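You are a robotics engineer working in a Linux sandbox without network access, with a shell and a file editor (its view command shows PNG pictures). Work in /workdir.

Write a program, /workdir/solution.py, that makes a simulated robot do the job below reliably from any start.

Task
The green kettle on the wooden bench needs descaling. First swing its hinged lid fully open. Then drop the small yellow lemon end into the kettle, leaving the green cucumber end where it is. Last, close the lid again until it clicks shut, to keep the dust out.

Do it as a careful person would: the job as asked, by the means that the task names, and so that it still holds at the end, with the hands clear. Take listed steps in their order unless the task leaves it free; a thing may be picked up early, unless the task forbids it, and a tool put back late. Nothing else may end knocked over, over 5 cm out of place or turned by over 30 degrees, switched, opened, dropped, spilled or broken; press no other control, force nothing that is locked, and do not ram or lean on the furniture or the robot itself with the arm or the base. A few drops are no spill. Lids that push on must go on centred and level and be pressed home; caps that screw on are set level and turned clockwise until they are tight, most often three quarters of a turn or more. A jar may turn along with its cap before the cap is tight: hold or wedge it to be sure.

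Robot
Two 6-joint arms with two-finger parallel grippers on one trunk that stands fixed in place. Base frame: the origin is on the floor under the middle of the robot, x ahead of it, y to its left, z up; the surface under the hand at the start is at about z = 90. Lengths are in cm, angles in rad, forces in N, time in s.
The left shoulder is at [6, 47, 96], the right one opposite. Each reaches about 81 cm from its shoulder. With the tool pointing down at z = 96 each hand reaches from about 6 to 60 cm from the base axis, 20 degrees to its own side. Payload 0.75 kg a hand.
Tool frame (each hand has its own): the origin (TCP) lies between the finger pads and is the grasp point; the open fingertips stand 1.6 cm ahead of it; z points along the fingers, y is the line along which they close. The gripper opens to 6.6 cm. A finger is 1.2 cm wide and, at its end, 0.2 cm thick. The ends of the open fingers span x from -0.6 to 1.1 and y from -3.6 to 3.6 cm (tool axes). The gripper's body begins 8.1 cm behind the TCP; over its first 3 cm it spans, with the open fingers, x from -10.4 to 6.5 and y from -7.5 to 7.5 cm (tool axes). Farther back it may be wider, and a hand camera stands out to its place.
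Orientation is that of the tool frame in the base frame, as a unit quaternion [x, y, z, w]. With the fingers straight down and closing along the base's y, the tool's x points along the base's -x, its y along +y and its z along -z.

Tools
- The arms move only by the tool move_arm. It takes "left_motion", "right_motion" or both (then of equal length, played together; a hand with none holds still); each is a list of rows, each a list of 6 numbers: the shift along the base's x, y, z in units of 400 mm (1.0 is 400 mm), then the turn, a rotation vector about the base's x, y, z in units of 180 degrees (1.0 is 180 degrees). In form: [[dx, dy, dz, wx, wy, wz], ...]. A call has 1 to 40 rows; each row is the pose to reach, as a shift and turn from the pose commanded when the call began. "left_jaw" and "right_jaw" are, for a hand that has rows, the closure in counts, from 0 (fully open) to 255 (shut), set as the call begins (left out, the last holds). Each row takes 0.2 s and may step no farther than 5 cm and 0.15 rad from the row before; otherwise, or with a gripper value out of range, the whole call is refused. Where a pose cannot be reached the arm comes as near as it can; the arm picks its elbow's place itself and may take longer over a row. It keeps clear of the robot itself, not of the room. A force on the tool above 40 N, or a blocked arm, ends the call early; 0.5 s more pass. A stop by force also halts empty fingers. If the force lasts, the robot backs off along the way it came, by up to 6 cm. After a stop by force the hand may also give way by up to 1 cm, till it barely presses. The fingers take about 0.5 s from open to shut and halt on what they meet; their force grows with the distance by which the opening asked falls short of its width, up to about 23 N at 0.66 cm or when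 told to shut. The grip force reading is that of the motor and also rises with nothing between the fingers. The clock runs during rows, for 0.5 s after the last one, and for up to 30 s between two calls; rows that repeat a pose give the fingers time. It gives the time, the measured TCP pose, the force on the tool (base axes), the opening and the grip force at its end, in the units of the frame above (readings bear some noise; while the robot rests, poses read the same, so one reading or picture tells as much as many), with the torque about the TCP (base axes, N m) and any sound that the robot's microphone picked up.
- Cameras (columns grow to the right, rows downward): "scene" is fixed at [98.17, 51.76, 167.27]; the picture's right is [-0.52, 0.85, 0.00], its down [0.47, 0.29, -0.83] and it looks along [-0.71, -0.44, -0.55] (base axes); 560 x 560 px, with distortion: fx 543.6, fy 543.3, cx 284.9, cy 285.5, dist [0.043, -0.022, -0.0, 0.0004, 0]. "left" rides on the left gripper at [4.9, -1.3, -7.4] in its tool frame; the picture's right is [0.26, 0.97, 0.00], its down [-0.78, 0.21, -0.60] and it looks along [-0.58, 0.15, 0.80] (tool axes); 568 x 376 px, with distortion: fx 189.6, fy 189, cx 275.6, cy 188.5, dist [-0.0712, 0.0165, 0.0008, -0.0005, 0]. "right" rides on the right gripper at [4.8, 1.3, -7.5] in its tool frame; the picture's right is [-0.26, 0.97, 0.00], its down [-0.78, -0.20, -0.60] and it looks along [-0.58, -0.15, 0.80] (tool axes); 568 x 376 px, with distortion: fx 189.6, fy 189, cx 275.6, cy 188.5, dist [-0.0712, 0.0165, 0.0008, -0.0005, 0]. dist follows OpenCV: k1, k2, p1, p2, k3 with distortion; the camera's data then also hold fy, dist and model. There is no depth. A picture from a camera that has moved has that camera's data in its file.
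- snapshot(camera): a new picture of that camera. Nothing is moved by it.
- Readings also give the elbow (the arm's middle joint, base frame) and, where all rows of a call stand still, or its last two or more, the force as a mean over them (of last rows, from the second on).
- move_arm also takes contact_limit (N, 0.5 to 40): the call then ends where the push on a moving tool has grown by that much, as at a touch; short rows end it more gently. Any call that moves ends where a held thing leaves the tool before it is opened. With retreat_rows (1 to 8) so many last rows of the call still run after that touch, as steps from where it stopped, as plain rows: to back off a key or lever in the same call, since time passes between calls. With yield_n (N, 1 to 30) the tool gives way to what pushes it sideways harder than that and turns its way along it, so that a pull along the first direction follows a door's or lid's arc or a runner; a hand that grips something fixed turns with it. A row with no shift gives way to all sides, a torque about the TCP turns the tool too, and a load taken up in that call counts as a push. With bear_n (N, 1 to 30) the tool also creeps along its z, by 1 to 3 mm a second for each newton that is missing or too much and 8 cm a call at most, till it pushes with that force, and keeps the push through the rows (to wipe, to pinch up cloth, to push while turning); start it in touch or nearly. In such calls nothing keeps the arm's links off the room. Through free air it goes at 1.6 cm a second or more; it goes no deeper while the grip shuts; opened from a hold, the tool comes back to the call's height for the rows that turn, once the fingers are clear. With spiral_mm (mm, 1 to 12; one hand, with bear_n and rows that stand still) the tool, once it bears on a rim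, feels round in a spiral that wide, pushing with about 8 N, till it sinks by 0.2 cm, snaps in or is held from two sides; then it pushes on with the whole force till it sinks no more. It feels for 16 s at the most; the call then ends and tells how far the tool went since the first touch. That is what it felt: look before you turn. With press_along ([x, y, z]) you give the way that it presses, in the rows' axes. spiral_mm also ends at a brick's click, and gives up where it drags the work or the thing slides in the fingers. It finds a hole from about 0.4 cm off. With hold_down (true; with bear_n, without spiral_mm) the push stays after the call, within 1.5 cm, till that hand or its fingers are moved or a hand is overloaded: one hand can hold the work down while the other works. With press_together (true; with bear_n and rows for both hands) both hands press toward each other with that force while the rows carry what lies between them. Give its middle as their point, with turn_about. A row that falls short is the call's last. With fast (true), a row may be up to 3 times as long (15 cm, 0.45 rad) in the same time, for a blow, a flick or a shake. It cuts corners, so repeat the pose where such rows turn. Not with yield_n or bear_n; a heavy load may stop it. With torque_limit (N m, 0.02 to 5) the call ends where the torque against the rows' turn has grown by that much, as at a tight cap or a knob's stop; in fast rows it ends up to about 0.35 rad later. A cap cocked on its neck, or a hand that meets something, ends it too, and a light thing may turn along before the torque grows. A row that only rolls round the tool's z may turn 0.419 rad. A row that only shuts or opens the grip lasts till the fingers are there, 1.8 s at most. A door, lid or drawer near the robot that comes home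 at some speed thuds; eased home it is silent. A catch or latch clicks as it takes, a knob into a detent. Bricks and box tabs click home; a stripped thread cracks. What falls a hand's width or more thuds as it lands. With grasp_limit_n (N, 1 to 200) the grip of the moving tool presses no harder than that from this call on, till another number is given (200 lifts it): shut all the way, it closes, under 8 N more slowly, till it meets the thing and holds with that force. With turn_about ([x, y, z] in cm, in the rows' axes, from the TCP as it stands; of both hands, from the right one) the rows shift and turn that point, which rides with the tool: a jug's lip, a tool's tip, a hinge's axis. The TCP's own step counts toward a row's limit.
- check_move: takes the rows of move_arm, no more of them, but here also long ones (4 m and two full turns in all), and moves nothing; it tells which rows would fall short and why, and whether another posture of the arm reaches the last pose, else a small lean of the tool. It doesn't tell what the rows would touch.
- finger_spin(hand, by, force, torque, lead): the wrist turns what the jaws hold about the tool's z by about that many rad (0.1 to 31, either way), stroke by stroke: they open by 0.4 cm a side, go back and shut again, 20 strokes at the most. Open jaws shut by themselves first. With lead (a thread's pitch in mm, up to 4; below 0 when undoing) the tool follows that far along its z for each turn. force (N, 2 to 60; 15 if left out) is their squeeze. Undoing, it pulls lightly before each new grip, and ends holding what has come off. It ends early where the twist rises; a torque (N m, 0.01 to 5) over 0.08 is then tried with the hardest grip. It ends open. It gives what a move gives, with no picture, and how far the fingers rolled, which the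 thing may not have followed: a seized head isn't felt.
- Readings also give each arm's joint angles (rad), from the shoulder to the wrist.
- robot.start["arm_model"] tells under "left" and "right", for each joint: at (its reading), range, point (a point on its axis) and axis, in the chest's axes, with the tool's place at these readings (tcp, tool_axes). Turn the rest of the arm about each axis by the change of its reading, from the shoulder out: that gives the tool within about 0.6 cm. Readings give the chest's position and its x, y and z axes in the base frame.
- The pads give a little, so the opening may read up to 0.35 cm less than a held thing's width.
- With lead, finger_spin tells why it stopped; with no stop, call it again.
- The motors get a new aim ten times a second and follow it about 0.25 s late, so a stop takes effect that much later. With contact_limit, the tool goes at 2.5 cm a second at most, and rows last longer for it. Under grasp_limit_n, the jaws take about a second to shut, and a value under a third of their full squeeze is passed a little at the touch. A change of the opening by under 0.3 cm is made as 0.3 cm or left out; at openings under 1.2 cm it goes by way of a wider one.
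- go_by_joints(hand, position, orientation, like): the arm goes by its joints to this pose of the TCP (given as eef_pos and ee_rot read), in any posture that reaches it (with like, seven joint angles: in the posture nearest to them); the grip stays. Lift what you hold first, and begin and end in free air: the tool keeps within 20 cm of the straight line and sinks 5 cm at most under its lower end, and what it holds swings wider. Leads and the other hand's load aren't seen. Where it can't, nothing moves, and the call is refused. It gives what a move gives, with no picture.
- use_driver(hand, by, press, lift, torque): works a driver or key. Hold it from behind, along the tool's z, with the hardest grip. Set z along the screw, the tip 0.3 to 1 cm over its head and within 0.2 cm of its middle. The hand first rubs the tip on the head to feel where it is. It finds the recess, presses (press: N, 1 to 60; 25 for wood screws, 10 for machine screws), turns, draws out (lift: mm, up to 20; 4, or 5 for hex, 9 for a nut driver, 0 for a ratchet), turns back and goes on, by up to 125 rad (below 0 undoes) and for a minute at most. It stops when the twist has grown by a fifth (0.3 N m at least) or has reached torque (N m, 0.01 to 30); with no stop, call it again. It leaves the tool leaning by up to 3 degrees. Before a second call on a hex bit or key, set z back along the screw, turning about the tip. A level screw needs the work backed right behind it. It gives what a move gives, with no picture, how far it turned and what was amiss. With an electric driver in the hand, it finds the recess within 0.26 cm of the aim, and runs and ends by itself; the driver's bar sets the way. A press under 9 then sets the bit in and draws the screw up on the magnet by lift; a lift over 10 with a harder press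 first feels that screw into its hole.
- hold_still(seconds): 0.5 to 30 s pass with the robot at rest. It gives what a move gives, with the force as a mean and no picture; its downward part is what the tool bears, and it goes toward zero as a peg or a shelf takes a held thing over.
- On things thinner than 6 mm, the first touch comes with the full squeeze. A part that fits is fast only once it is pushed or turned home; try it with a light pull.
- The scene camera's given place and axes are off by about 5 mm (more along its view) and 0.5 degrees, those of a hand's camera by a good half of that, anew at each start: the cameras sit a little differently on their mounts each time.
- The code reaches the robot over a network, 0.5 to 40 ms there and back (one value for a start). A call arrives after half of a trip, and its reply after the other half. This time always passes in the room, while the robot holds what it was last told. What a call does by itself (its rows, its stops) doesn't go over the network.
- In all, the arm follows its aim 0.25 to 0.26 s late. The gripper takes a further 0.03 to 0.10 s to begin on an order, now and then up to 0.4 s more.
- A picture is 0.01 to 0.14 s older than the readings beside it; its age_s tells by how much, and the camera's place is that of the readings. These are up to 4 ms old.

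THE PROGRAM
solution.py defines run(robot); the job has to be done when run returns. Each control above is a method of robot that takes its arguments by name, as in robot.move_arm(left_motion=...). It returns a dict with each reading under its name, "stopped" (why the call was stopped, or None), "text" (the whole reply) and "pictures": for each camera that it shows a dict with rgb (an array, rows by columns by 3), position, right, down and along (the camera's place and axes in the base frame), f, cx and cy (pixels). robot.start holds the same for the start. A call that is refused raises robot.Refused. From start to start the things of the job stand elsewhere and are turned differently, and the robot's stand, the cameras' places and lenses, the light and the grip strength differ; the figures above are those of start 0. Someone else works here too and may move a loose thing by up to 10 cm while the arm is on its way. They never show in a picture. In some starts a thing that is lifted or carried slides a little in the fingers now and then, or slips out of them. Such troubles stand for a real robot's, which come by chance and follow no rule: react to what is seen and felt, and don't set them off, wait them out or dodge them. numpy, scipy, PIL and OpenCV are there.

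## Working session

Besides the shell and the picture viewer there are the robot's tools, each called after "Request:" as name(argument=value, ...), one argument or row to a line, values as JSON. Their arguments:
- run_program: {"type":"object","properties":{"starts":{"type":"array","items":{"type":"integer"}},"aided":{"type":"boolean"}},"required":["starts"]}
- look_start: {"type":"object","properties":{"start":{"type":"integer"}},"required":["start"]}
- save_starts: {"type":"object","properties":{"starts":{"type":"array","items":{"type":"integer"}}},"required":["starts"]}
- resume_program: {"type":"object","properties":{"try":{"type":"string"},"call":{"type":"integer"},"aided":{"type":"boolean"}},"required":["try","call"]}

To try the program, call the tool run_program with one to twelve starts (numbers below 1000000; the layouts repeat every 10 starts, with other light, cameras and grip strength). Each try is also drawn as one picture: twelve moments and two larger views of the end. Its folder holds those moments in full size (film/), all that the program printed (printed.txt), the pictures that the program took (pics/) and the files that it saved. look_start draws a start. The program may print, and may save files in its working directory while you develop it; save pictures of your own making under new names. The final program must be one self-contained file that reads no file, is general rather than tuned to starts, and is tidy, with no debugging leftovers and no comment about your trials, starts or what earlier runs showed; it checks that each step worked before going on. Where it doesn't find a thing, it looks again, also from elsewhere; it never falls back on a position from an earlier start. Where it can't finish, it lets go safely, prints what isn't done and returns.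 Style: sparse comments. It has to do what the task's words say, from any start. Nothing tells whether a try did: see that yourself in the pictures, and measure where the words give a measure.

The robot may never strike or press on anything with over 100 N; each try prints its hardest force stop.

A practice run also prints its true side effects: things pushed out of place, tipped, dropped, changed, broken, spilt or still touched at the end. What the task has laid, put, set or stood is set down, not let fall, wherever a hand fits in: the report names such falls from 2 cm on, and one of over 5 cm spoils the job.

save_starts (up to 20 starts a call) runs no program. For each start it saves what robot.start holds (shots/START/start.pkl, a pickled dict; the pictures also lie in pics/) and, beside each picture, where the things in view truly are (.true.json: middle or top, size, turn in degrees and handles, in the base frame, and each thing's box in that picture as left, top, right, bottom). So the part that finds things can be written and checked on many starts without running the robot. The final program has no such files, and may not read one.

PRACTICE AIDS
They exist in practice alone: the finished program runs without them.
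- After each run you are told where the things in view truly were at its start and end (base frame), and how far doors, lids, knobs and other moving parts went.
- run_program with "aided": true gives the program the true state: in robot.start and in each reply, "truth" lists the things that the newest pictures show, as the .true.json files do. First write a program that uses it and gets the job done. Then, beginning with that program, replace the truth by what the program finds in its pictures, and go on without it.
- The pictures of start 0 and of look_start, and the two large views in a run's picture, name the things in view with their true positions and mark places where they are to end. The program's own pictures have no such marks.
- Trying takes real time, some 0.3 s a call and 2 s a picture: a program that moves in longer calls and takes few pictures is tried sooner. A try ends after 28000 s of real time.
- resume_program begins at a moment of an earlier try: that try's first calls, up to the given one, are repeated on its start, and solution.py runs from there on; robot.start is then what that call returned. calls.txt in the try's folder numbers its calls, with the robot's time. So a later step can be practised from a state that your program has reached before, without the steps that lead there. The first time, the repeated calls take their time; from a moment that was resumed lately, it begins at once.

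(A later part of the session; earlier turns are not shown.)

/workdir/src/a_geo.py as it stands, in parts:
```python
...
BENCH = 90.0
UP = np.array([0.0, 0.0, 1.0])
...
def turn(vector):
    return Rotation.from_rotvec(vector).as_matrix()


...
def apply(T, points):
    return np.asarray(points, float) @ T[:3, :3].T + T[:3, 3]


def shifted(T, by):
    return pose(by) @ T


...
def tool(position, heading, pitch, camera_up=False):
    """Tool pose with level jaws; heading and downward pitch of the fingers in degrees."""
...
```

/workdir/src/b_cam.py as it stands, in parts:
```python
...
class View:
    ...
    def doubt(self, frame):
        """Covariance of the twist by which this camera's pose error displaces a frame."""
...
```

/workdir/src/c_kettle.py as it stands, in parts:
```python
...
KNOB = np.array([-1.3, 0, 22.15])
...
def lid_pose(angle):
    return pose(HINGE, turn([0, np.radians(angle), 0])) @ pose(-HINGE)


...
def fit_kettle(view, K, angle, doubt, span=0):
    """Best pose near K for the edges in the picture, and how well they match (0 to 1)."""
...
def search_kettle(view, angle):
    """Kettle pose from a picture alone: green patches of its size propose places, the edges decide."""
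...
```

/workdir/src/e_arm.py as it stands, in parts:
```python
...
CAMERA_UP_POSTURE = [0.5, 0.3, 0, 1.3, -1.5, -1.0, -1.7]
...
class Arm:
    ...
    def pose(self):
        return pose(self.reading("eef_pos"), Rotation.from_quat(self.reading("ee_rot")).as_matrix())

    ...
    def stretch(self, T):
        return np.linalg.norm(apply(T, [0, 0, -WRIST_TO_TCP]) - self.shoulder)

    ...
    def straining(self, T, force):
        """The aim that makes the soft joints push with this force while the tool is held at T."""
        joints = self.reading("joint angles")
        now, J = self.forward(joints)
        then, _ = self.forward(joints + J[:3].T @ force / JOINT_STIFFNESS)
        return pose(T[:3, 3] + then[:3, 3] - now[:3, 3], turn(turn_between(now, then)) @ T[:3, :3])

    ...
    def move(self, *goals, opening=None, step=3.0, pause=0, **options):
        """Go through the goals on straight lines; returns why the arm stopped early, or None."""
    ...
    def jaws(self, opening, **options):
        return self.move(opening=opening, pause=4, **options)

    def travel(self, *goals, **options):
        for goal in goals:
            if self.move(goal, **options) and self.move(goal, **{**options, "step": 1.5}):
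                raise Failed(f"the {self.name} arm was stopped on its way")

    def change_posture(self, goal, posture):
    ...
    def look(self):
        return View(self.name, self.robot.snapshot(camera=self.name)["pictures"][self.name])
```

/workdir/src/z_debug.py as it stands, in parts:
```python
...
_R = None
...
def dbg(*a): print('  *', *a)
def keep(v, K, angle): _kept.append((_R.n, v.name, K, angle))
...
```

View /tmp/m.png

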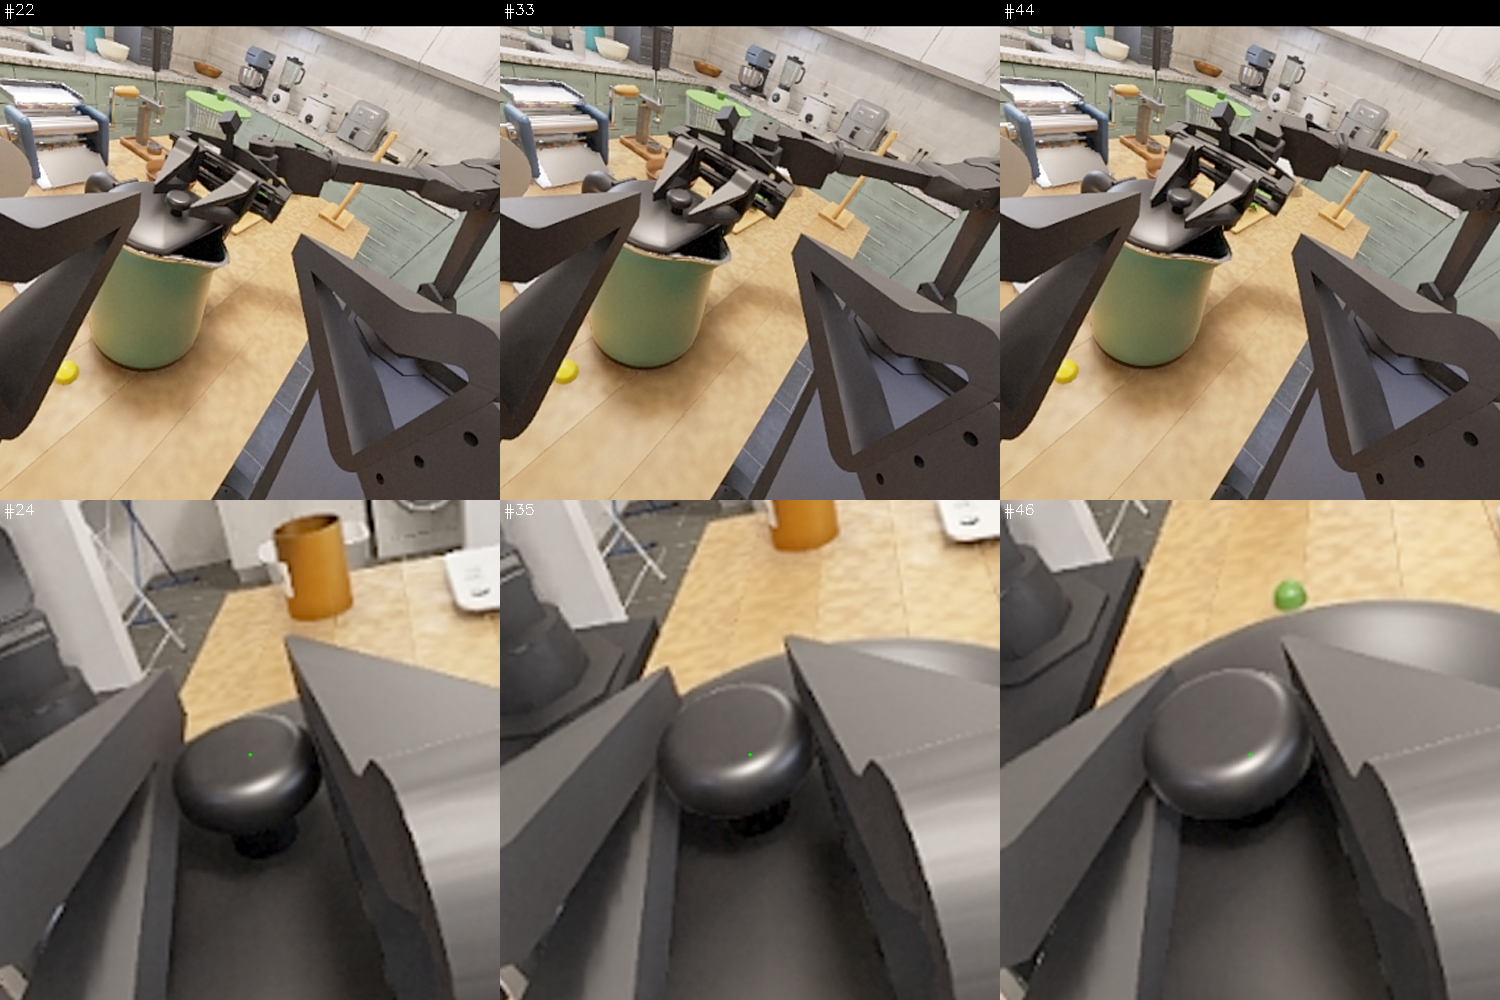

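```bash
cd /workdir/src; cat > f_head.py <<'EOF'
def setup(robot):
    global hand, holder, Ka, Kb, grip, see, over, rest
    readings = dict(robot.start)
    arms = [Arm(robot, n, readings) for n in ("left", "right")]
    K, m = search_kettle(View("scene", robot.start["pictures"]["scene"]), 0)
    K = pose([*K[:2, 3], BENCH], turn(UP * np.arctan2(K[1, 0], K[0, 0])))
    def grip(arm, K, angle, back=0, up=0, pitch=2, delta=8):
        return K @ lid_pose(angle) @ tool(KNOB + UP * (up - 0.8), -(90 + delta) * arm.side, pitch, True) @ pose([0, 0, -back])
    hand, holder = sorted(arms, key=lambda a: a.stretch(grip(a, K, 82)))
    def see(arm, K, angle, span):
        v = arm.look()
        K2, m = fit_kettle(v, K, angle, v.doubt(K), span)
        dbg('see', arm.name, angle, K2[:3, 3], np.degrees(Rotation.from_matrix(K2[:3, :3]).as_rotvec()), 'knob', apply(K2 @ lid_pose(angle), KNOB), round(m, 2))
        keep(v, K2, angle)
        return K2
    def over(arm, K, back, up):
        return K @ tool([-1.5, 0, 19.5 + up], -76 * arm.side, 20, True) @ pose([0, 0, -back])
    hand.change_posture(grip(hand, K, 0, 16, 10), CAMERA_UP_POSTURE)
    Ka = see(hand, K, 0, 36)
    holder.change_posture(over(holder, K, 14, 6), CAMERA_UP_POSTURE)
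    Kb = see(holder, K, 0, 36)
    holder.travel(over(holder, Kb, 4, 5.5), pause=1)
    Kb = see(holder, Kb, 0, 16)
    rest = Kb @ tool([-6.5, 0, 20], -76 * holder.side, 20, True)
    holder.travel(shifted(rest, 4 * UP), opening=0)
    holder.move(rest, step=1.5)
    holder.move(holder.straining(rest, -24 * UP), step=1)
    dbg('holder', apply(np.linalg.inv(Kb), holder.pose[:3, 3]))
    hand.travel(grip(hand, Ka, 0, 8, 6), pause=1)
    Ka = see(hand, Ka, 0, 16)
    hand.travel(grip(hand, Ka, 0, 2, 4), pause=1)
    Ka = see(hand, Ka, 0, 10)
def lidnow():
    r = _R.snapshot(camera='scene')
    return [t['now'] for t in r['truth'] if t['name'] == 'kettle lid'], [(t['centre'], t['yaw']) for t in r['truth'] if t['name'] == 'kettle']
EOF
cat > f_test.py <<'EOF'
def run(robot):
    global VERBOSE
    VERBOSE = False
    setup(robot)
    for pitch, depth in [(2,0),(2,1),(2,2),(2,3),(2,-.8),(6,0),(6,1),(6,2),(10,0),(14,0),(14,1),(14,2.5)]:
        touch = max(1.17 - .1 * pitch, 0) + .28 * depth
        hand.travel(grip(hand, Ka, 0, -depth, touch + 2.2, pitch), opening=3.6)
        hand.move(grip(hand, Ka, 0, -depth, touch - .3, pitch), step=1)
        hand.jaws(0)
        held = hand.pose
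        out = f'p{pitch} d{depth} at {apply(np.linalg.inv(Ka), held[:3, 3])} op {hand.opening}:'
        hand.look()
        for f in range(9, 36, 3):
            s = hand.move(hand.straining(held, f * Ka[:3, 2]), step=1.5)
            out += f' {f}:{hand.pose[2, 3] - held[2, 3]:.2f}/{hand.opening}'
            if s or hand.pose[2, 3] - held[2, 3] > 1.2:
                break
        print(out, lidnow())
        hand.move(held, step=1)
        hand.move(hand.straining(held, -12 * UP), step=1)
        hand.move(held, opening=3.6)
EOF
cat a_geo.py b_cam.py c_kettle.py e_arm.py f_head.py f_test.py z_debug.py > ../solution.py
```

```text
(no output)
```

Request:
run_program(
  starts=[0],
  aided=true,
)

```text
start 0: the program ran to its end; ended at 181 s after 194 calls; force stops 0; side effects: none; picture: runs/012_start0/film.png
truly, at the start (base frame, cm): kettle lid middle [46.6, -1.0, 109.9], turned to -0.0 degrees (shut 0.0, open 82.0); lemon end middle [46.9, 11.2, 90.9], turned -73.0 degrees; kettle middle [49.4, -1.0, 99.8], turned 0.0 degrees; coffee bean tin middle [39.0, 61.0, 95.0], turned -90.0 degrees; cucumber end middle [40.0, 35.2, 90.9], turned 90.0 degrees; kitchen scale tare button middle [56.4, 53.5, 91.9], slid to -0.0 (shut 0.0, open 0.2); pasta drying rack middle [37.0, -79.0, 105.0], turned 0.0 degrees; washed lettuce leaf middle [59.0, -44.8, 92.7], turned 1.0 degrees; washed lettuce leaf middle [59.0, -52.6, 92.7], turned 7.0 degrees; beech board middle [59.0, -45.0, 90.7], turned -90.0 degrees; washed lettuce leaf middle [59.0, -37.0, 92.7], turned -5.0 degrees; pasta dough piece middle [54.5, -25.5, 90.8], turned -95.0 degrees; orange half middle [63.0, 38.0, 93.0], turned 90.0 degrees; orange half middle [63.0, 30.0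, 93.0], turned 90.0 degrees; kitchen scale middle [65.0, 59.0, 90.9], turned -90.0 degrees
truly, at the end (base frame, cm): kettle lid middle [46.7, 1.2, 110.2], turned to 2.8 degrees (shut 0.0, open 82.0); lemon end middle [46.9, 11.2, 90.9], turned -73.0 degrees; kettle middle [49.4, 1.5, 99.8], turned 8.0 degrees; kettle switch middle [53.2, -7.7, 92.2], turned to 0.0 degrees (shut 0.0, open 14.0); pasta dough piece middle [54.5, -15.0, 90.8], turned -86.0 degrees; juice glass middle [59.0, 19.5, 94.8], turned -90.0 degrees; patty press middle [67.0, 5.0, 91.8], turned -90.0 degrees; patty press handle middle [76.9, 5.0, 103.7], turned to -0.0 degrees (shut 0.0, open 104.0); lid middle [73.0, 19.5, 110.3], turned -90.0 degrees; pasta dough piece middle [54.5, -25.5, 90.8], turned -95.0 degrees; ground beef ball middle [67.2, -17.0, 92.8], turned -97.0 degrees; soda bottle middle [73.0, 19.5, 100.4], turned -90.0 degrees; small plate middle [70.0, -18.0, 90.9], turned -90.0 degrees; ground beef ball middle [72.6, -17.3, 92.5], turned -78.0 degrees; ground beef ball middle [69.6, -21.6, 92.9], turned -103.0 degrees; orange half middle [63.0, 30.0, 93.0], turned 90.0 degrees
truly, parts that move: kettle lid turns from 0 (shut) to 82 (open) degrees: -0 at the start, -0 to 12.8 on the way, 2.8 at the end; kitchen scale tare button slides from 0 (shut) to 2 (open) mm: -0 at the start, -0 to -0 on the way, -0 at the end; nutcracker ram slides from 0 (shut) to 50 (open) mm: 0 at the start, 0 to 0 on the way, 0 at the end; pasta roller crank turns from 0 (shut) to 360 (open) degrees: -0 at the start, -0 to -0 on the way, -0 at the end; nutcracker lever turns from 0 (shut) to 82 (open) degrees: 0 at the start, 0 to 0 on the way, 0 at the end; kettle switch turns from 0 (shut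) to 14 (open) degrees: -0 at the start, -0 to -0 on the way, 0 at the end; patty press handle turns from 0 (shut) to 104 (open) degrees: -0 at the start, -0 to -0 on the way, -0 at the end; citrus press ram slides from 0 (shut) to 94 (open) mm: 0 at the start, 0 to 0 on the way, 0 at the end
 [ 44.46   0.04 111.63] F [ 9.  1. 20.] op 1.78  ['heard: click']
p2 d1 at [-1.31  0.98 22.52] op 1.81: 9:0.00/1.81 12:0.00/1.81 15:0.02/1.81 18:0.01/1.81 21:0.64/1.86 24:0.93/1.81 27:1.28/1.78 ([7.1], [([49.4, -1.1, 99.8], 0.0)])
#46 move r [ 44.33   1.01 111.85] F [13.  5. 25.] op 1.67  ['heard: click']
p2 d2 at [-1.41  1.9  22.71] op 1.62: 9:0.00/1.62 12:0.00/1.62 15:0.02/1.62 18:0.44/1.62 21:0.53/1.62 24:0.72/1.62 27:1.10/1.62 30:1.35/1.62 ([7.8], [([49.4, -1.1, 99.8], 0.0)])
#62 move r [ 44.19   1.97 111.79] F [-4. -4. 18.] op 1.62  ['heard: click']
#76 move r [ 43.76   2.75 116.8 ] F [ 2. -1.  2.] op 0.0 stopped in row 1 (right hand): the held thing left the tool; the commanded pose is now the measured one 
p2 d3 at [-1.56  2.99 23.63] op 1.38: 9:-0.02/1.38 12:-0.02/1.38 15:-0.05/1.38 18:-0.06/1.38 21:-0.06/1.38 24:-0.05/1.38 27:-0.05/1.38 30:-0.04/1.38 33:4.49/0.0 ([-0.0], [([49.4, -0.8, 99.8], 2.0)])
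#89 move r [ 44.18  -0.73 113.77] F [-2. -1.  0.] op 0.0 stopped in row 1 (right hand): the held thing left the tool; the commanded pose is now the measured one 
p2 d-0.8 at [-1.13 -0.75 22.17] op 2.19: 9:0.01/2.19 12:0.04/2.19 15:0.07/2.16 18:0.78/1.46 21:2.67/0.0 ([-0.0], [([49.3, -0.9, 99.8], 2.0)])
#101 move r [ 44.18  -0.17 114.16] F [1. 1. 1.] op 0.0 stopped in row 1 (right hand): the held thing left the tool; the commanded pose is now the measured one 
p6 d0 at [-1.14 -0.31 22.57] op 1.92: 9:-0.01/1.92 12:0.01/1.92 15:0.16/1.92 18:2.69/0.0 ([-0.0], [([49.0, -1.0, 99.8], 4.0)])
p6 d1 at [-1.65  0.86 22.59] op 1.76: 9:0.01/1.76 12:0.02/1.76 15:0.14/1.76 18:0.24/1.76 21:1.79/1.73 ([12.4], [([48.4, -1.3, 99.8], 2.0)])
p6 d2 at [-1.92  1.86 23.3 ] op 1.57: 9:0.12/1.57 12:0.26/1.57 15:0.30/1.57 18:0.60/1.57 21:0.77/1.59 24:0.91/1.57 27:1.28/1.57 ([12.6], [([48.4, -1.1, 99.8], 3.0)])
p10 d0 at [-1.75  0.11 22.44] op 1.94: 9:0.13/1.94 12:0.23/1.94 15:0.34/1.94 18:0.54/1.97 21:0.65/1.94 24:1.03/1.94 27:1.23/1.94 ([12.2], [([48.4, -0.9, 99.8], 3.0)])
p14 d0 at [-1.67 -0.   22.15] op 1.94: 9:0.10/1.94 12:0.29/1.94 15:0.37/1.97 18:0.51/1.97 21:0.72/1.97 24:0.99/1.97 27:1.36/1.97 ([12.8], [([48.3, -0.8, 99.8], 3.0)])
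p14 d1 at [-1.8   0.89 22.3 ] op 1.65: 9:0.05/1.62 12:0.13/1.62 15:0.30/1.62 18:0.38/1.62 21:0.65/1.62 24:1.04/1.62 27:1.18/1.62 30:1.27/1.62 ([12.0], [([49.1, -0.2, 100.5], 3.0)])
p14 d2.5 at [-1.31  2.02 22.04] op 1.32: 9:0.21/1.32 12:0.38/1.32 15:0.41/1.32 18:0.57/1.32 21:0.83/1.3 24:1.13/1.3 27:1.30/1.3 ([10.1], [([49.2, 0.8, 100.4], 6.0)])
```

```bash
cd /workdir; grep -v "heard: click" runs/012_start0/printed.txt | cut -c1-260
```

```text
  * see right 0 [46.62 -1.72 87.88] [-3.74 -1.64  0.46] knob [ 44.68  -0.29 109.93] 0.69
  * see left 0 [46.76 -1.09 90.12] [ 1.26 -2.13 -1.94] knob [ 44.63  -1.52 112.2 ] 0.68
  * see left 0 [46.82 -1.25 90.45] [ 1.05 -1.85 -1.53] knob [ 44.8   -1.6  112.54] 0.56
  * holder [-6.38  0.07 19.98]
  * see right 0 [46.56 -1.44 88.55] [-3.58 -2.01  1.89] knob [ 44.46  -0.11 110.6 ] 0.61
  * see right 0 [46.54 -1.29 88.99] [-3.58 -2.18  1.56] knob [ 44.38   0.04 111.03] 0.54
p2 d0 at [-1.18 -0.02 22.3 ] op 2.02: 9:0.00/2.02 12:0.00/2.02 15:0.00/2.02 18:0.02/2.02 21:1.00/1.94 24:1.29/1.86 ([7.2], [([49.4, -1.1, 99.8], 0.0)])
p2 d1 at [-1.31  0.98 22.52] op 1.81: 9:0.00/1.81 12:0.00/1.81 15:0.02/1.81 18:0.01/1.81 21:0.64/1.86 24:0.93/1.81 27:1.28/1.78 ([7.1], [([49.4, -1.1, 99.8], 0.0)])
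p2 d2 at [-1.41  1.9  22.71] op 1.62: 9:0.00/1.62 12:0.00/1.62 15:0.02/1.62 18:0.44/1.62 21:0.53/1.62 24:0.72/1.62 27:1.10/1.62 30:1.35/1.62 ([7.8], [([49.4, -1.1, 99.8], 0.0)])
#76 move r [ 43.76   2.75 116.8 ] F [ 2. -1.  2.] op 0.0 stopped in row 1 (right hand): the held thing left the tool; the commanded pose is now the measured one 
p2 d3 at [-1.56  2.99 23.63] op 1.38: 9:-0.02/1.38 12:-0.02/1.38 15:-0.05/1.38 18:-0.06/1.38 21:-0.06/1.38 24:-0.05/1.38 27:-0.05/1.38 30:-0.04/1.38 33:4.49/0.0 ([-0.0], [([49.4, -0.8, 99.8], 2.0)])
#89 move r [ 44.18  -0.73 113.77] F [-2. -1.  0.] op 0.0 stopped in row 1 (right hand): the held thing left the tool; the commanded pose is now the measured one 
p2 d-0.8 at [-1.13 -0.75 22.17] op 2.19: 9:0.01/2.19 12:0.04/2.19 15:0.07/2.16 18:0.78/1.46 21:2.67/0.0 ([-0.0], [([49.3, -0.9, 99.8], 2.0)])
#101 move r [ 44.18  -0.17 114.16] F [1. 1. 1.] op 0.0 stopped in row 1 (right hand): the held thing left the tool; the commanded pose is now the measured one 
p6 d0 at [-1.14 -0.31 22.57] op 1.92: 9:-0.01/1.92 12:0.01/1.92 15:0.16/1.92 18:2.69/0.0 ([-0.0], [([49.0, -1.0, 99.8], 4.0)])
p6 d1 at [-1.65  0.86 22.59] op 1.76: 9:0.01/1.76 12:0.02/1.76 15:0.14/1.76 18:0.24/1.76 21:1.79/1.73 ([12.4], [([48.4, -1.3, 99.8], 2.0)])
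p6 d2 at [-1.92  1.86 23.3 ] op 1.57: 9:0.12/1.57 12:0.26/1.57 15:0.30/1.57 18:0.60/1.57 21:0.77/1.59 24:0.91/1.57 27:1.28/1.57 ([12.6], [([48.4, -1.1, 99.8], 3.0)])
p10 d0 at [-1.75  0.11 22.44] op 1.94: 9:0.13/1.94 12:0.23/1.94 15:0.34/1.94 18:0.54/1.97 21:0.65/1.94 24:1.03/1.94 27:1.23/1.94 ([12.2], [([48.4, -0.9, 99.8], 3.0)])
p14 d0 at [-1.67 -0.   22.15] op 1.94: 9:0.10/1.94 12:0.29/1.94 15:0.37/1.97 18:0.51/1.97 21:0.72/1.97 24:0.99/1.97 27:1.36/1.97 ([12.8], [([48.3, -0.8, 99.8], 3.0)])
p14 d1 at [-1.8   0.89 22.3 ] op 1.65: 9:0.05/1.62 12:0.13/1.62 15:0.30/1.62 18:0.38/1.62 21:0.65/1.62 24:1.04/1.62 27:1.18/1.62 30:1.27/1.62 ([12.0], [([49.1, -0.2, 100.5], 3.0)])
p14 d2.5 at [-1.31  2.02 22.04] op 1.32: 9:0.21/1.32 12:0.38/1.32 15:0.41/1.32 18:0.57/1.32 21:0.83/1.3 24:1.13/1.3 27:1.30/1.3 ([10.1], [([49.2, 0.8, 100.4], 6.0)])
```

```bash
cd /workdir/src; cat > f_test.py <<'EOF'
def run(robot):
    global VERBOSE, Ka
    VERBOSE = False
    setup(robot)
    if Ka[1, 3] > -6:
        for pitch, depth in [(14,0),(14,1),(2,0),(2,1),(2,1.7)]:
            out = f'p{pitch} d{depth}:'
            hand.travel(grip(hand, Ka, 0, -depth, 4.2, pitch), opening=3.6)
            low = max(1.17 - .1 * pitch, 0) + .2 * depth
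            for up in np.arange(3.0, low - .5, -.3):
                hand.move(grip(hand, Ka, 0, -depth, up, pitch), step=1, opening=3.6, pause=1)
                hand.jaws(0)
                out += f' {apply(np.linalg.inv(Ka), hand.pose[:3, 3])[2]:.2f}/{hand.opening}'
                hand.jaws(3.6)
            print(out)
        return
    hand.travel(grip(hand, Ka, 0, -1, 3, 6), opening=3.6)
    hand.move(grip(hand, Ka, 0, -1, .5, 6), step=1)
    hand.jaws(0)
    held = hand.pose; rel = np.linalg.inv(Ka) @ held
    out = f'at {rel[:3, 3]} op {hand.opening}:'
    for f in range(9, 36, 2):
        s = hand.move(hand.straining(held, f * Ka[:3, 2]), step=1.5)
        out += f' {f}:{hand.pose[2, 3] - held[2, 3]:.2f}/{hand.opening}'
        if s or hand.pose[2, 3] - held[2, 3] > .4:
            break
    print(out, lidnow())
    VERBOSE = True
    arc = lambda a: shifted(Ka @ lid_pose(a) @ rel, 0.6 * UP)
    for part in ((12,), (20, 25, 30, 35, 40), (45, 50, 55, 60), (65, 70, 75), (79, 82), (85,), (88,)):
        hand.move(*[arc(a) for a in part], step=2)
        print('arc', part[-1], hand.stretch(hand.aim), lidnow())
    holder.look(); hand.look()
    for a in (82, 75, 68, 60, 50):
        hand.move(arc(a), step=2); lidnow()
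        hand.jaws(6.6); robot.hold_still(seconds=2); lidnow()
        if a == 82:
            for back in (4, 9):
                hand.travel(arc(82) @ pose([0, 0, -back]), pause=1)
                see(hand, Ka, 82, 16)
            hand.travel(arc(82))
        hand.jaws(0)
        if hand.opening < 1: break
EOF
cat a_geo.py b_cam.py c_kettle.py e_arm.py f_head.py f_test.py z_debug.py > ../solution.py
```

```text
(no output)
```

Request:
run_program(
  starts=[0,4],
  aided=true,
)

```text
start 0: the program ran to its end; ended at 222 s after 167 calls; force stops 0; side effects: kettle is still touched; kettle lid is still touched; picture: runs/013_start0/film.png
truly, at the start (base frame, cm): kettle lid middle [46.6, -1.0, 109.9], turned to -0.0 degrees (shut 0.0, open 82.0); lemon end middle [46.9, 11.2, 90.9], turned -73.0 degrees; kettle middle [49.4, -1.0, 99.8], turned 0.0 degrees; coffee bean tin middle [39.0, 61.0, 95.0], turned -90.0 degrees; cucumber end middle [40.0, 35.2, 90.9], turned 90.0 degrees; kitchen scale tare button middle [56.4, 53.5, 91.9], slid to -0.0 (shut 0.0, open 0.2); pasta drying rack middle [37.0, -79.0, 105.0], turned 0.0 degrees; washed lettuce leaf middle [59.0, -44.8, 92.7], turned 1.0 degrees; washed lettuce leaf middle [59.0, -52.6, 92.7], turned 7.0 degrees; beech board middle [59.0, -45.0, 90.7], turned -90.0 degrees; washed lettuce leaf middle [59.0, -37.0, 92.7], turned -5.0 degrees; pasta dough piece middle [54.5, -25.5, 90.8], turned -95.0 degrees; orange half middle [63.0, 38.0, 93.0], turned 90.0 degrees; orange half middle [63.0, 30.0, 93.0], turned 90.0 degrees; kitchen scale middle [65.0, 59.0, 90.9], turned -90.0 degrees
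truly, at the end (base frame, cm): kettle lid middle [46.6, -1.4, 109.9], turned to -0.0 degrees (shut 0.0, open 82.0); lemon end middle [46.9, 11.2, 90.9], turned -73.0 degrees; kettle middle [49.4, -1.7, 99.8], turned -4.0 degrees; kettle switch middle [51.2, -11.4, 92.2], turned to 0.0 degrees (shut 0.0, open 14.0); pasta dough piece middle [54.5, -15.0, 90.8], turned -86.0 degrees; juice glass middle [59.0, 19.5, 94.8], turned -90.0 degrees; patty press middle [67.0, 5.0, 91.8], turned -90.0 degrees; patty press handle middle [76.9, 5.0, 103.7], turned to -0.0 degrees (shut 0.0, open 104.0); lid middle [73.0, 19.5, 110.3], turned -90.0 degrees; pasta dough piece middle [54.5, -25.5, 90.8], turned -95.0 degrees; ground beef ball middle [67.2, -17.0, 92.8], turned -97.0 degrees; soda bottle middle [73.0, 19.5, 100.4], turned -90.0 degrees; small plate middle [70.0, -18.0, 90.9], turned -90.0 degrees; ground beef ball middle [72.6, -17.3, 92.5], turned -78.0 degrees; ground beef ball middle [69.6, -21.6, 92.9], turned -103.0 degrees; orange half middle [63.0, 30.0, 93.0], turned 90.0 degrees
truly, parts that move: kettle lid turns from 0 (shut) to 82 (open) degrees: -0 at the start, -0 to -0 on the way, -0 at the end; kitchen scale tare button slides from 0 (shut) to 2 (open) mm: -0 at the start, -0 to -0 on the way, -0 at the end; nutcracker ram slides from 0 (shut) to 50 (open) mm: 0 at the start, 0 to 0 on the way, 0 at the end; pasta roller crank turns from 0 (shut) to 360 (open) degrees: -0 at the start, -0 to -0 on the way, -0 at the end; nutcracker lever turns from 0 (shut) to 82 (open) degrees: 0 at the start, 0 to 0 on the way, 0 at the end; kettle switch turns from 0 (shut) to 14 (open) degrees: -0 at the start, -0 to -0 on the way, 0 at the end; patty press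 handle turns from 0 (shut) to 104 (open) degrees: -0 at the start, -0 to -0 on the way, -0 at the end; citrus press ram slides from 0 (shut) to 94 (open) mm: 0 at the start, 0 to 0 on the way, 0 at the end
  * see right 0 [46.64 -1.71 87.91] [-3.71 -1.63  0.39] knob [ 44.71  -0.29 109.97] 0.69
  * see left 0 [46.8  -1.19 90.14] [ 1.08 -2.05 -1.81] knob [ 44.7   -1.55 112.23] 0.68
  * see left 0 [46.79 -1.23 90.45] [ 1.07 -1.76 -1.52] knob [ 44.81  -1.6  112.55] 0.56
  * holder [-6.4   0.05 19.97]
  * see right 0 [46.52 -1.46 88.48] [-3.7  -1.97  1.14] knob [ 44.44  -0.07 110.53] 0.61
  * see right 0 [46.52 -1.32 89.01] [-3.71 -2.13  2.16] knob [ 44.38   0.05 111.05] 0.54
p14 d0: 23.38/0.0 23.28/0.0 22.90/1.73 22.51/1.94 22.36/2.0 21.83/1.94 21.43/1.94 21.35/1.94 21.33/1.94 21.30/1.94 21.32/1.94 21.29/1.97
p14 d1: 23.41/0.0 23.04/1.54 22.84/1.65 22.46/1.78 21.97/1.73 21.55/1.38 21.53/1.38 21.48/1.43 21.51/1.46 21.50/1.46 21.48/1.51
p2 d0: 22.98/1.65 22.84/1.73 22.44/1.92 22.35/1.92 22.33/1.94 22.33/1.94 22.34/1.97 22.33/1.97 22.31/1.97
p2 d1: 23.75/0.0 23.72/0.0 23.20/1.54 22.83/1.73 22.51/1.76 22.49/1.76 22.49/1.78 22.51/1.78
p2 d1.7: 23.65/1.32 23.33/1.51 22.97/1.59 22.65/1.59 22.64/1.59 22.66/1.62 22.65/1.62 22.64/1.65

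start 4: the program ran to its end; ended at 54 s after 55 calls; force stops 0; side effects: kettle is still touched; picture: runs/013_start4/film.png
truly, at the start (base frame, cm): kettle lid middle [46.6, -11.0, 109.9], turned to -0.0 degrees (shut 0.0, open 82.0); lemon end middle [33.9, 17.8, 90.9], turned 15.0 degrees; kettle middle [49.4, -11.0, 99.8], turned 0.0 degrees; coffee bean tin middle [39.0, 51.0, 95.0], turned -90.0 degrees; cucumber end middle [40.0, 30.8, 90.9], turned 90.0 degrees; kitchen scale tare button middle [56.4, 43.5, 91.9], slid to -0.0 (shut 0.0, open 0.2); pasta dough piece middle [54.5, -35.5, 90.8], turned -95.0 degrees; washed lettuce leaf middle [59.0, -47.0, 92.7], turned -5.0 degrees; washed lettuce leaf middle [59.0, -54.8, 92.7], turned 1.0 degrees; beech board middle [59.0, -55.0, 90.7], turned -90.0 degrees; washed lettuce leaf middle [59.0, -62.6, 92.7], turned 7.0 degrees; pasta dough piece middle [54.5, -25.0, 90.8], turned -86.0 degrees; kettle switch middle [51.8, -20.7, 92.2], turned to -0.0 degrees (shut 0.0, open 14.0); kitchen scale middle [65.0, 49.0, 90.9], turned -90.0 degrees; orange half middle [63.0, 28.0, 93.0], turned 90.0 degrees
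truly, at the end (base frame, cm): kettle lid middle [46.6, -11.1, 110.2], turned to 2.9 degrees (shut 0.0, open 82.0); lemon end middle [33.9, 17.8, 90.9], turned 15.0 degrees; kettle middle [49.4, -11.2, 99.8], turned -1.0 degrees; kettle switch middle [51.6, -20.9, 92.2], turned to 0.0 degrees (shut 0.0, open 14.0); patty press handle middle [76.9, -5.0, 103.7], turned to -0.0 degrees (shut 0.0, open 104.0); pasta dough piece middle [54.5, -25.0, 90.8], turned -86.0 degrees; lid middle [73.0, 9.5, 110.3], turned -90.0 degrees; patty press middle [67.0, -5.0, 91.8], turned -90.0 degrees; juice glass middle [59.0, 9.5, 94.8], turned -90.0 degrees; ground beef ball middle [67.2, -27.0, 92.8], turned -97.0 degrees; soda bottle middle [73.0, 9.5, 100.4], turned -90.0 degrees; pasta dough piece middle [54.5, -35.5, 90.8], turned -95.0 degrees; ground beef ball middle [72.6, -27.3, 92.5], turned -78.0 degrees; small plate middle [70.0, -28.0, 90.9], turned -90.0 degrees; ground beef ball middle [69.6, -31.6, 92.9], turned -103.0 degrees; orange half middle [63.0, 20.0, 93.0], turned 90.0 degrees
truly, parts that move: kettle lid turns from 0 (shut) to 82 (open) degrees: -0 at the start, -0 to 82 on the way, 2.9 at the end; kitchen scale tare button slides from 0 (shut) to 2 (open) mm: -0 at the start, -0 to -0 on the way, -0 at the end; kettle switch turns from 0 (shut) to 14 (open) degrees: -0 at the start, -0 to -0 on the way, 0 at the end; pasta roller crank turns from 0 (shut) to 360 (open) degrees: -0 at the start, -0 to -0 on the way, -0 at the end; nutcracker ram slides from 0 (shut) to 50 (open) mm: 0 at the start, 0 to 0 on the way, 0 at the end; nutcracker lever turns from 0 (shut) to 82 (open) degrees: 0 at the start, 0 to 0 on the way, 0 at the end; patty press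 handle turns from 0 (shut) to 104 (open) degrees: -0 at the start, -0 to -0 on the way, -0 at the end; coffee mill wheel turns from 0 (shut) to 360 (open) degrees: -0 at the start, -0 to -0 on the way, -0 at the end
e lid 13.6; lem [33.9, 17.8, 90.9] 15.0; ket [49.4, -11.0, 99.8] 0.0
arc 12 49.83894916712513 ([13.6], [([49.4, -11.0, 99.8], 0.0)])
#31 move r [ 47.57 -10.34 116.71] F [-16.  -6.  -2.] op 1.86  
#32 snap scene lid 40.5; lem [33.9, 17.8, 90.9] 15.0; ket [49.4, -11.1, 99.8] 0.0
arc 40 52.602672179328316 ([40.5], [([49.4, -11.1, 99.8], 0.0)])
#33 move r [ 50.01 -10.35 117.68] F [-17.  -7.  -3.] op 1.86  
#34 snap scene lid 59.9; lem [33.9, 17.8, 90.9] 15.0; ket [49.4, -11.1, 99.8] 0.0
arc 60 54.38142830468973 ([59.9], [([49.4, -11.1, 99.8], 0.0)])
#35 move r [ 52.06 -10.45 117.84] F [-19.  -8.  -4.] op 1.86  
#36 snap scene lid 74.8; lem [33.9, 17.8, 90.9] 15.0; ket [49.3, -11.2, 99.8] -1.0
arc 75 55.474659217210096 ([74.8], [([49.3, -11.2, 99.8], -1.0)])
#37 move r [ 53.04 -10.5  117.7 ] F [-19.  -9.  -2.] op 1.86  
#38 snap scene lid 82.0; lem [33.9, 17.8, 90.9] 15.0; ket [49.3, -11.2, 99.8] -1.0
arc 82 55.893810741489965 ([82.0], [([49.3, -11.2, 99.8], -1.0)])
#39 move r [ 53.13 -10.44 117.68] F [-30. -16.  -8.] op 1.86  
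#40 snap scene lid 82.0; lem [33.9, 17.8, 90.9] 15.0; ket [49.4, -11.2, 99.8] -1.0
arc 85 56.053822806222406 ([82.0], [([49.4, -11.2, 99.8], -1.0)])
#41 move r [ 53.3  -10.36 117.7 ] F [-32. -17.  -6.] op 1.86  
#42 snap scene lid 82.0; lem [33.9, 17.8, 90.9] 15.0; ket [49.4, -11.2, 99.8] -1.0
arc 88 56.20156320504022 ([82.0], [([49.4, -11.2, 99.8], -1.0)])
#43 snap left lid 82.0; lem [33.9, 17.8, 90.9] 15.0; ket [49.4, -11.2, 99.8] -1.0
#44 snap right lid 82.0; lem [33.9, 17.8, 90.9] 15.0; ket [49.4, -11.2, 99.8] -1.0
#45 move r [ 53.31 -10.38 117.74] F [22.  4. 10.] op 1.83  
#46 snap scene lid 82.0; lem [33.9, 17.8, 90.9] 15.0; ket [49.4, -11.2, 99.8] -1.0
#47 move r [ 53.29 -10.39 117.74] F [6. 1. 2.] op 6.61  
#48 hold r [ 53.29 -10.38 117.72] F [4. 1. 2.] op 6.61  
#49 snap scene lid 81.8; lem [33.9, 17.8, 90.9] 15.0; ket [49.4, -11.2, 99.8] -1.0
#50 move r [ 54.19 -13.66 115.05] F [18.  6. -2.] op 6.61  
#51 snap right lid 81.8; lem [33.9, 17.8, 90.9] 15.0; ket [49.4, -11.2, 99.8] -1.0
  * see right 82 [ 44.3  -11.96  90.65] [-2.28  3.6  -1.33] knob [ 53.33 -11.06 117.66] 0.31
#52 move r [ 54.9  -18.69 114.69] F [27.  6.  1.] op 6.61  
#53 snap right lid 81.8; lem [33.9, 17.8, 90.9] 15.0; ket [49.4, -11.2, 99.8] -1.0
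  * see right 82 [ 44.14 -11.39  90.52] [-1.42  3.69 -1.67] knob [ 53.2  -10.96 117.52] 0.5
#54 move r [ 52.93 -10.31 117.22] F [-21.  -9.  -6.] op 6.61  
#55 move r [ 52.84 -10.18 117.47] F [-22.  -9.  -5.] op 0.0
```

```bash
cd /workdir; cat runs/013_start4/printed.txt | cut -c1-200 | sed 's/; lem.*; ket/; ket/' | head -40
```

```text
  * see right 0 [ 43.81 -11.36  90.63] [-0.44  2.82  0.64] knob [ 43.6  -11.2  112.82] 0.66
  * see left 0 [ 45.75 -11.84  90.49] [-1.84  2.6   0.19] knob [ 45.45 -11.13 112.66] 0.65
  * see left 0 [ 45.75 -11.55  90.43] [-1.26  2.7   0.68] knob [ 45.49 -11.07 112.61] 0.55
  * holder [-6.38  0.02 19.93]
  * see right 0 [ 44.3  -11.28  90.77] [-0.3   2.92  1.23] knob [ 44.13 -11.18 112.96] 0.58
  * see right 0 [ 44.33 -11.34  90.78] [-0.45  3.37  0.74] knob [ 44.33 -11.17 112.97] 0.5
at [-1.4   0.91 21.62] op 1.86: 9:0.02/1.86 11:0.02/1.86 13:0.05/1.86 15:0.06/1.86 17:0.37/1.88 19:0.53/1.86 ([3.7], [([49.4, -11.0, 99.8], 0.0)])
#29 move r [ 44.91 -10.27 114.13] F [-15.  -5.  -1.] op 1.86  
#30 snap scene lid 13.6; ket [49.4, -11.0, 99.8] 0.0
arc 12 49.83894916712513 ([13.6], [([49.4, -11.0, 99.8], 0.0)])
#31 move r [ 47.57 -10.34 116.71] F [-16.  -6.  -2.] op 1.86  
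#32 snap scene lid 40.5; ket [49.4, -11.1, 99.8] 0.0
arc 40 52.602672179328316 ([40.5], [([49.4, -11.1, 99.8], 0.0)])
#33 move r [ 50.01 -10.35 117.68] F [-17.  -7.  -3.] op 1.86  
#34 snap scene lid 59.9; ket [49.4, -11.1, 99.8] 0.0
arc 60 54.38142830468973 ([59.9], [([49.4, -11.1, 99.8], 0.0)])
#35 move r [ 52.06 -10.45 117.84] F [-19.  -8.  -4.] op 1.86  
#36 snap scene lid 74.8; ket [49.3, -11.2, 99.8] -1.0
arc 75 55.474659217210096 ([74.8], [([49.3, -11.2, 99.8], -1.0)])
#37 move r [ 53.04 -10.5  117.7 ] F [-19.  -9.  -2.] op 1.86  
#38 snap scene lid 82.0; ket [49.3, -11.2, 99.8] -1.0
arc 82 55.893810741489965 ([82.0], [([49.3, -11.2, 99.8], -1.0)])
#39 move r [ 53.13 -10.44 117.68] F [-30. -16.  -8.] op 1.86  
#40 snap scene lid 82.0; ket [49.4, -11.2, 99.8] -1.0
arc 85 56.053822806222406 ([82.0], [([49.4, -11.2, 99.8], -1.0)])
#41 move r [ 53.3  -10.36 117.7 ] F [-32. -17.  -6.] op 1.86  
#42 snap scene lid 82.0; ket [49.4, -11.2, 99.8] -1.0
arc 88 56.20156320504022 ([82.0], [([49.4, -11.2, 99.8], -1.0)])
#43 snap left lid 82.0; ket [49.4, -11.2, 99.8] -1.0
#44 snap right lid 82.0; ket [49.4, -11.2, 99.8] -1.0
#45 move r [ 53.31 -10.38 117.74] F [22.  4. 10.] op 1.83  
#46 snap scene lid 82.0; ket [49.4, -11.2, 99.8] -1.0
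#47 move r [ 53.29 -10.39 117.74] F [6. 1. 2.] op 6.61  
#48 hold r [ 53.29 -10.38 117.72] F [4. 1. 2.] op 6.61  
#49 snap scene lid 81.8; ket [49.4, -11.2, 99.8] -1.0
#50 move r [ 54.19 -13.66 115.05] F [18.  6. -2.] op 6.61  
#51 snap right lid 81.8; ket [49.4, -11.2, 99.8] -1.0
  * see right 82 [ 44.3  -11.96  90.65] [-2.28  3.6  -1.33] knob [ 53.33 -11.06 117.66] 0.31
#52 move r [ 54.9  -18.69 114.69] F [27.  6.  1.] op 6.61  
#53 snap right lid 81.8; ket [49.4, -11.2, 99.8] -1.0
```

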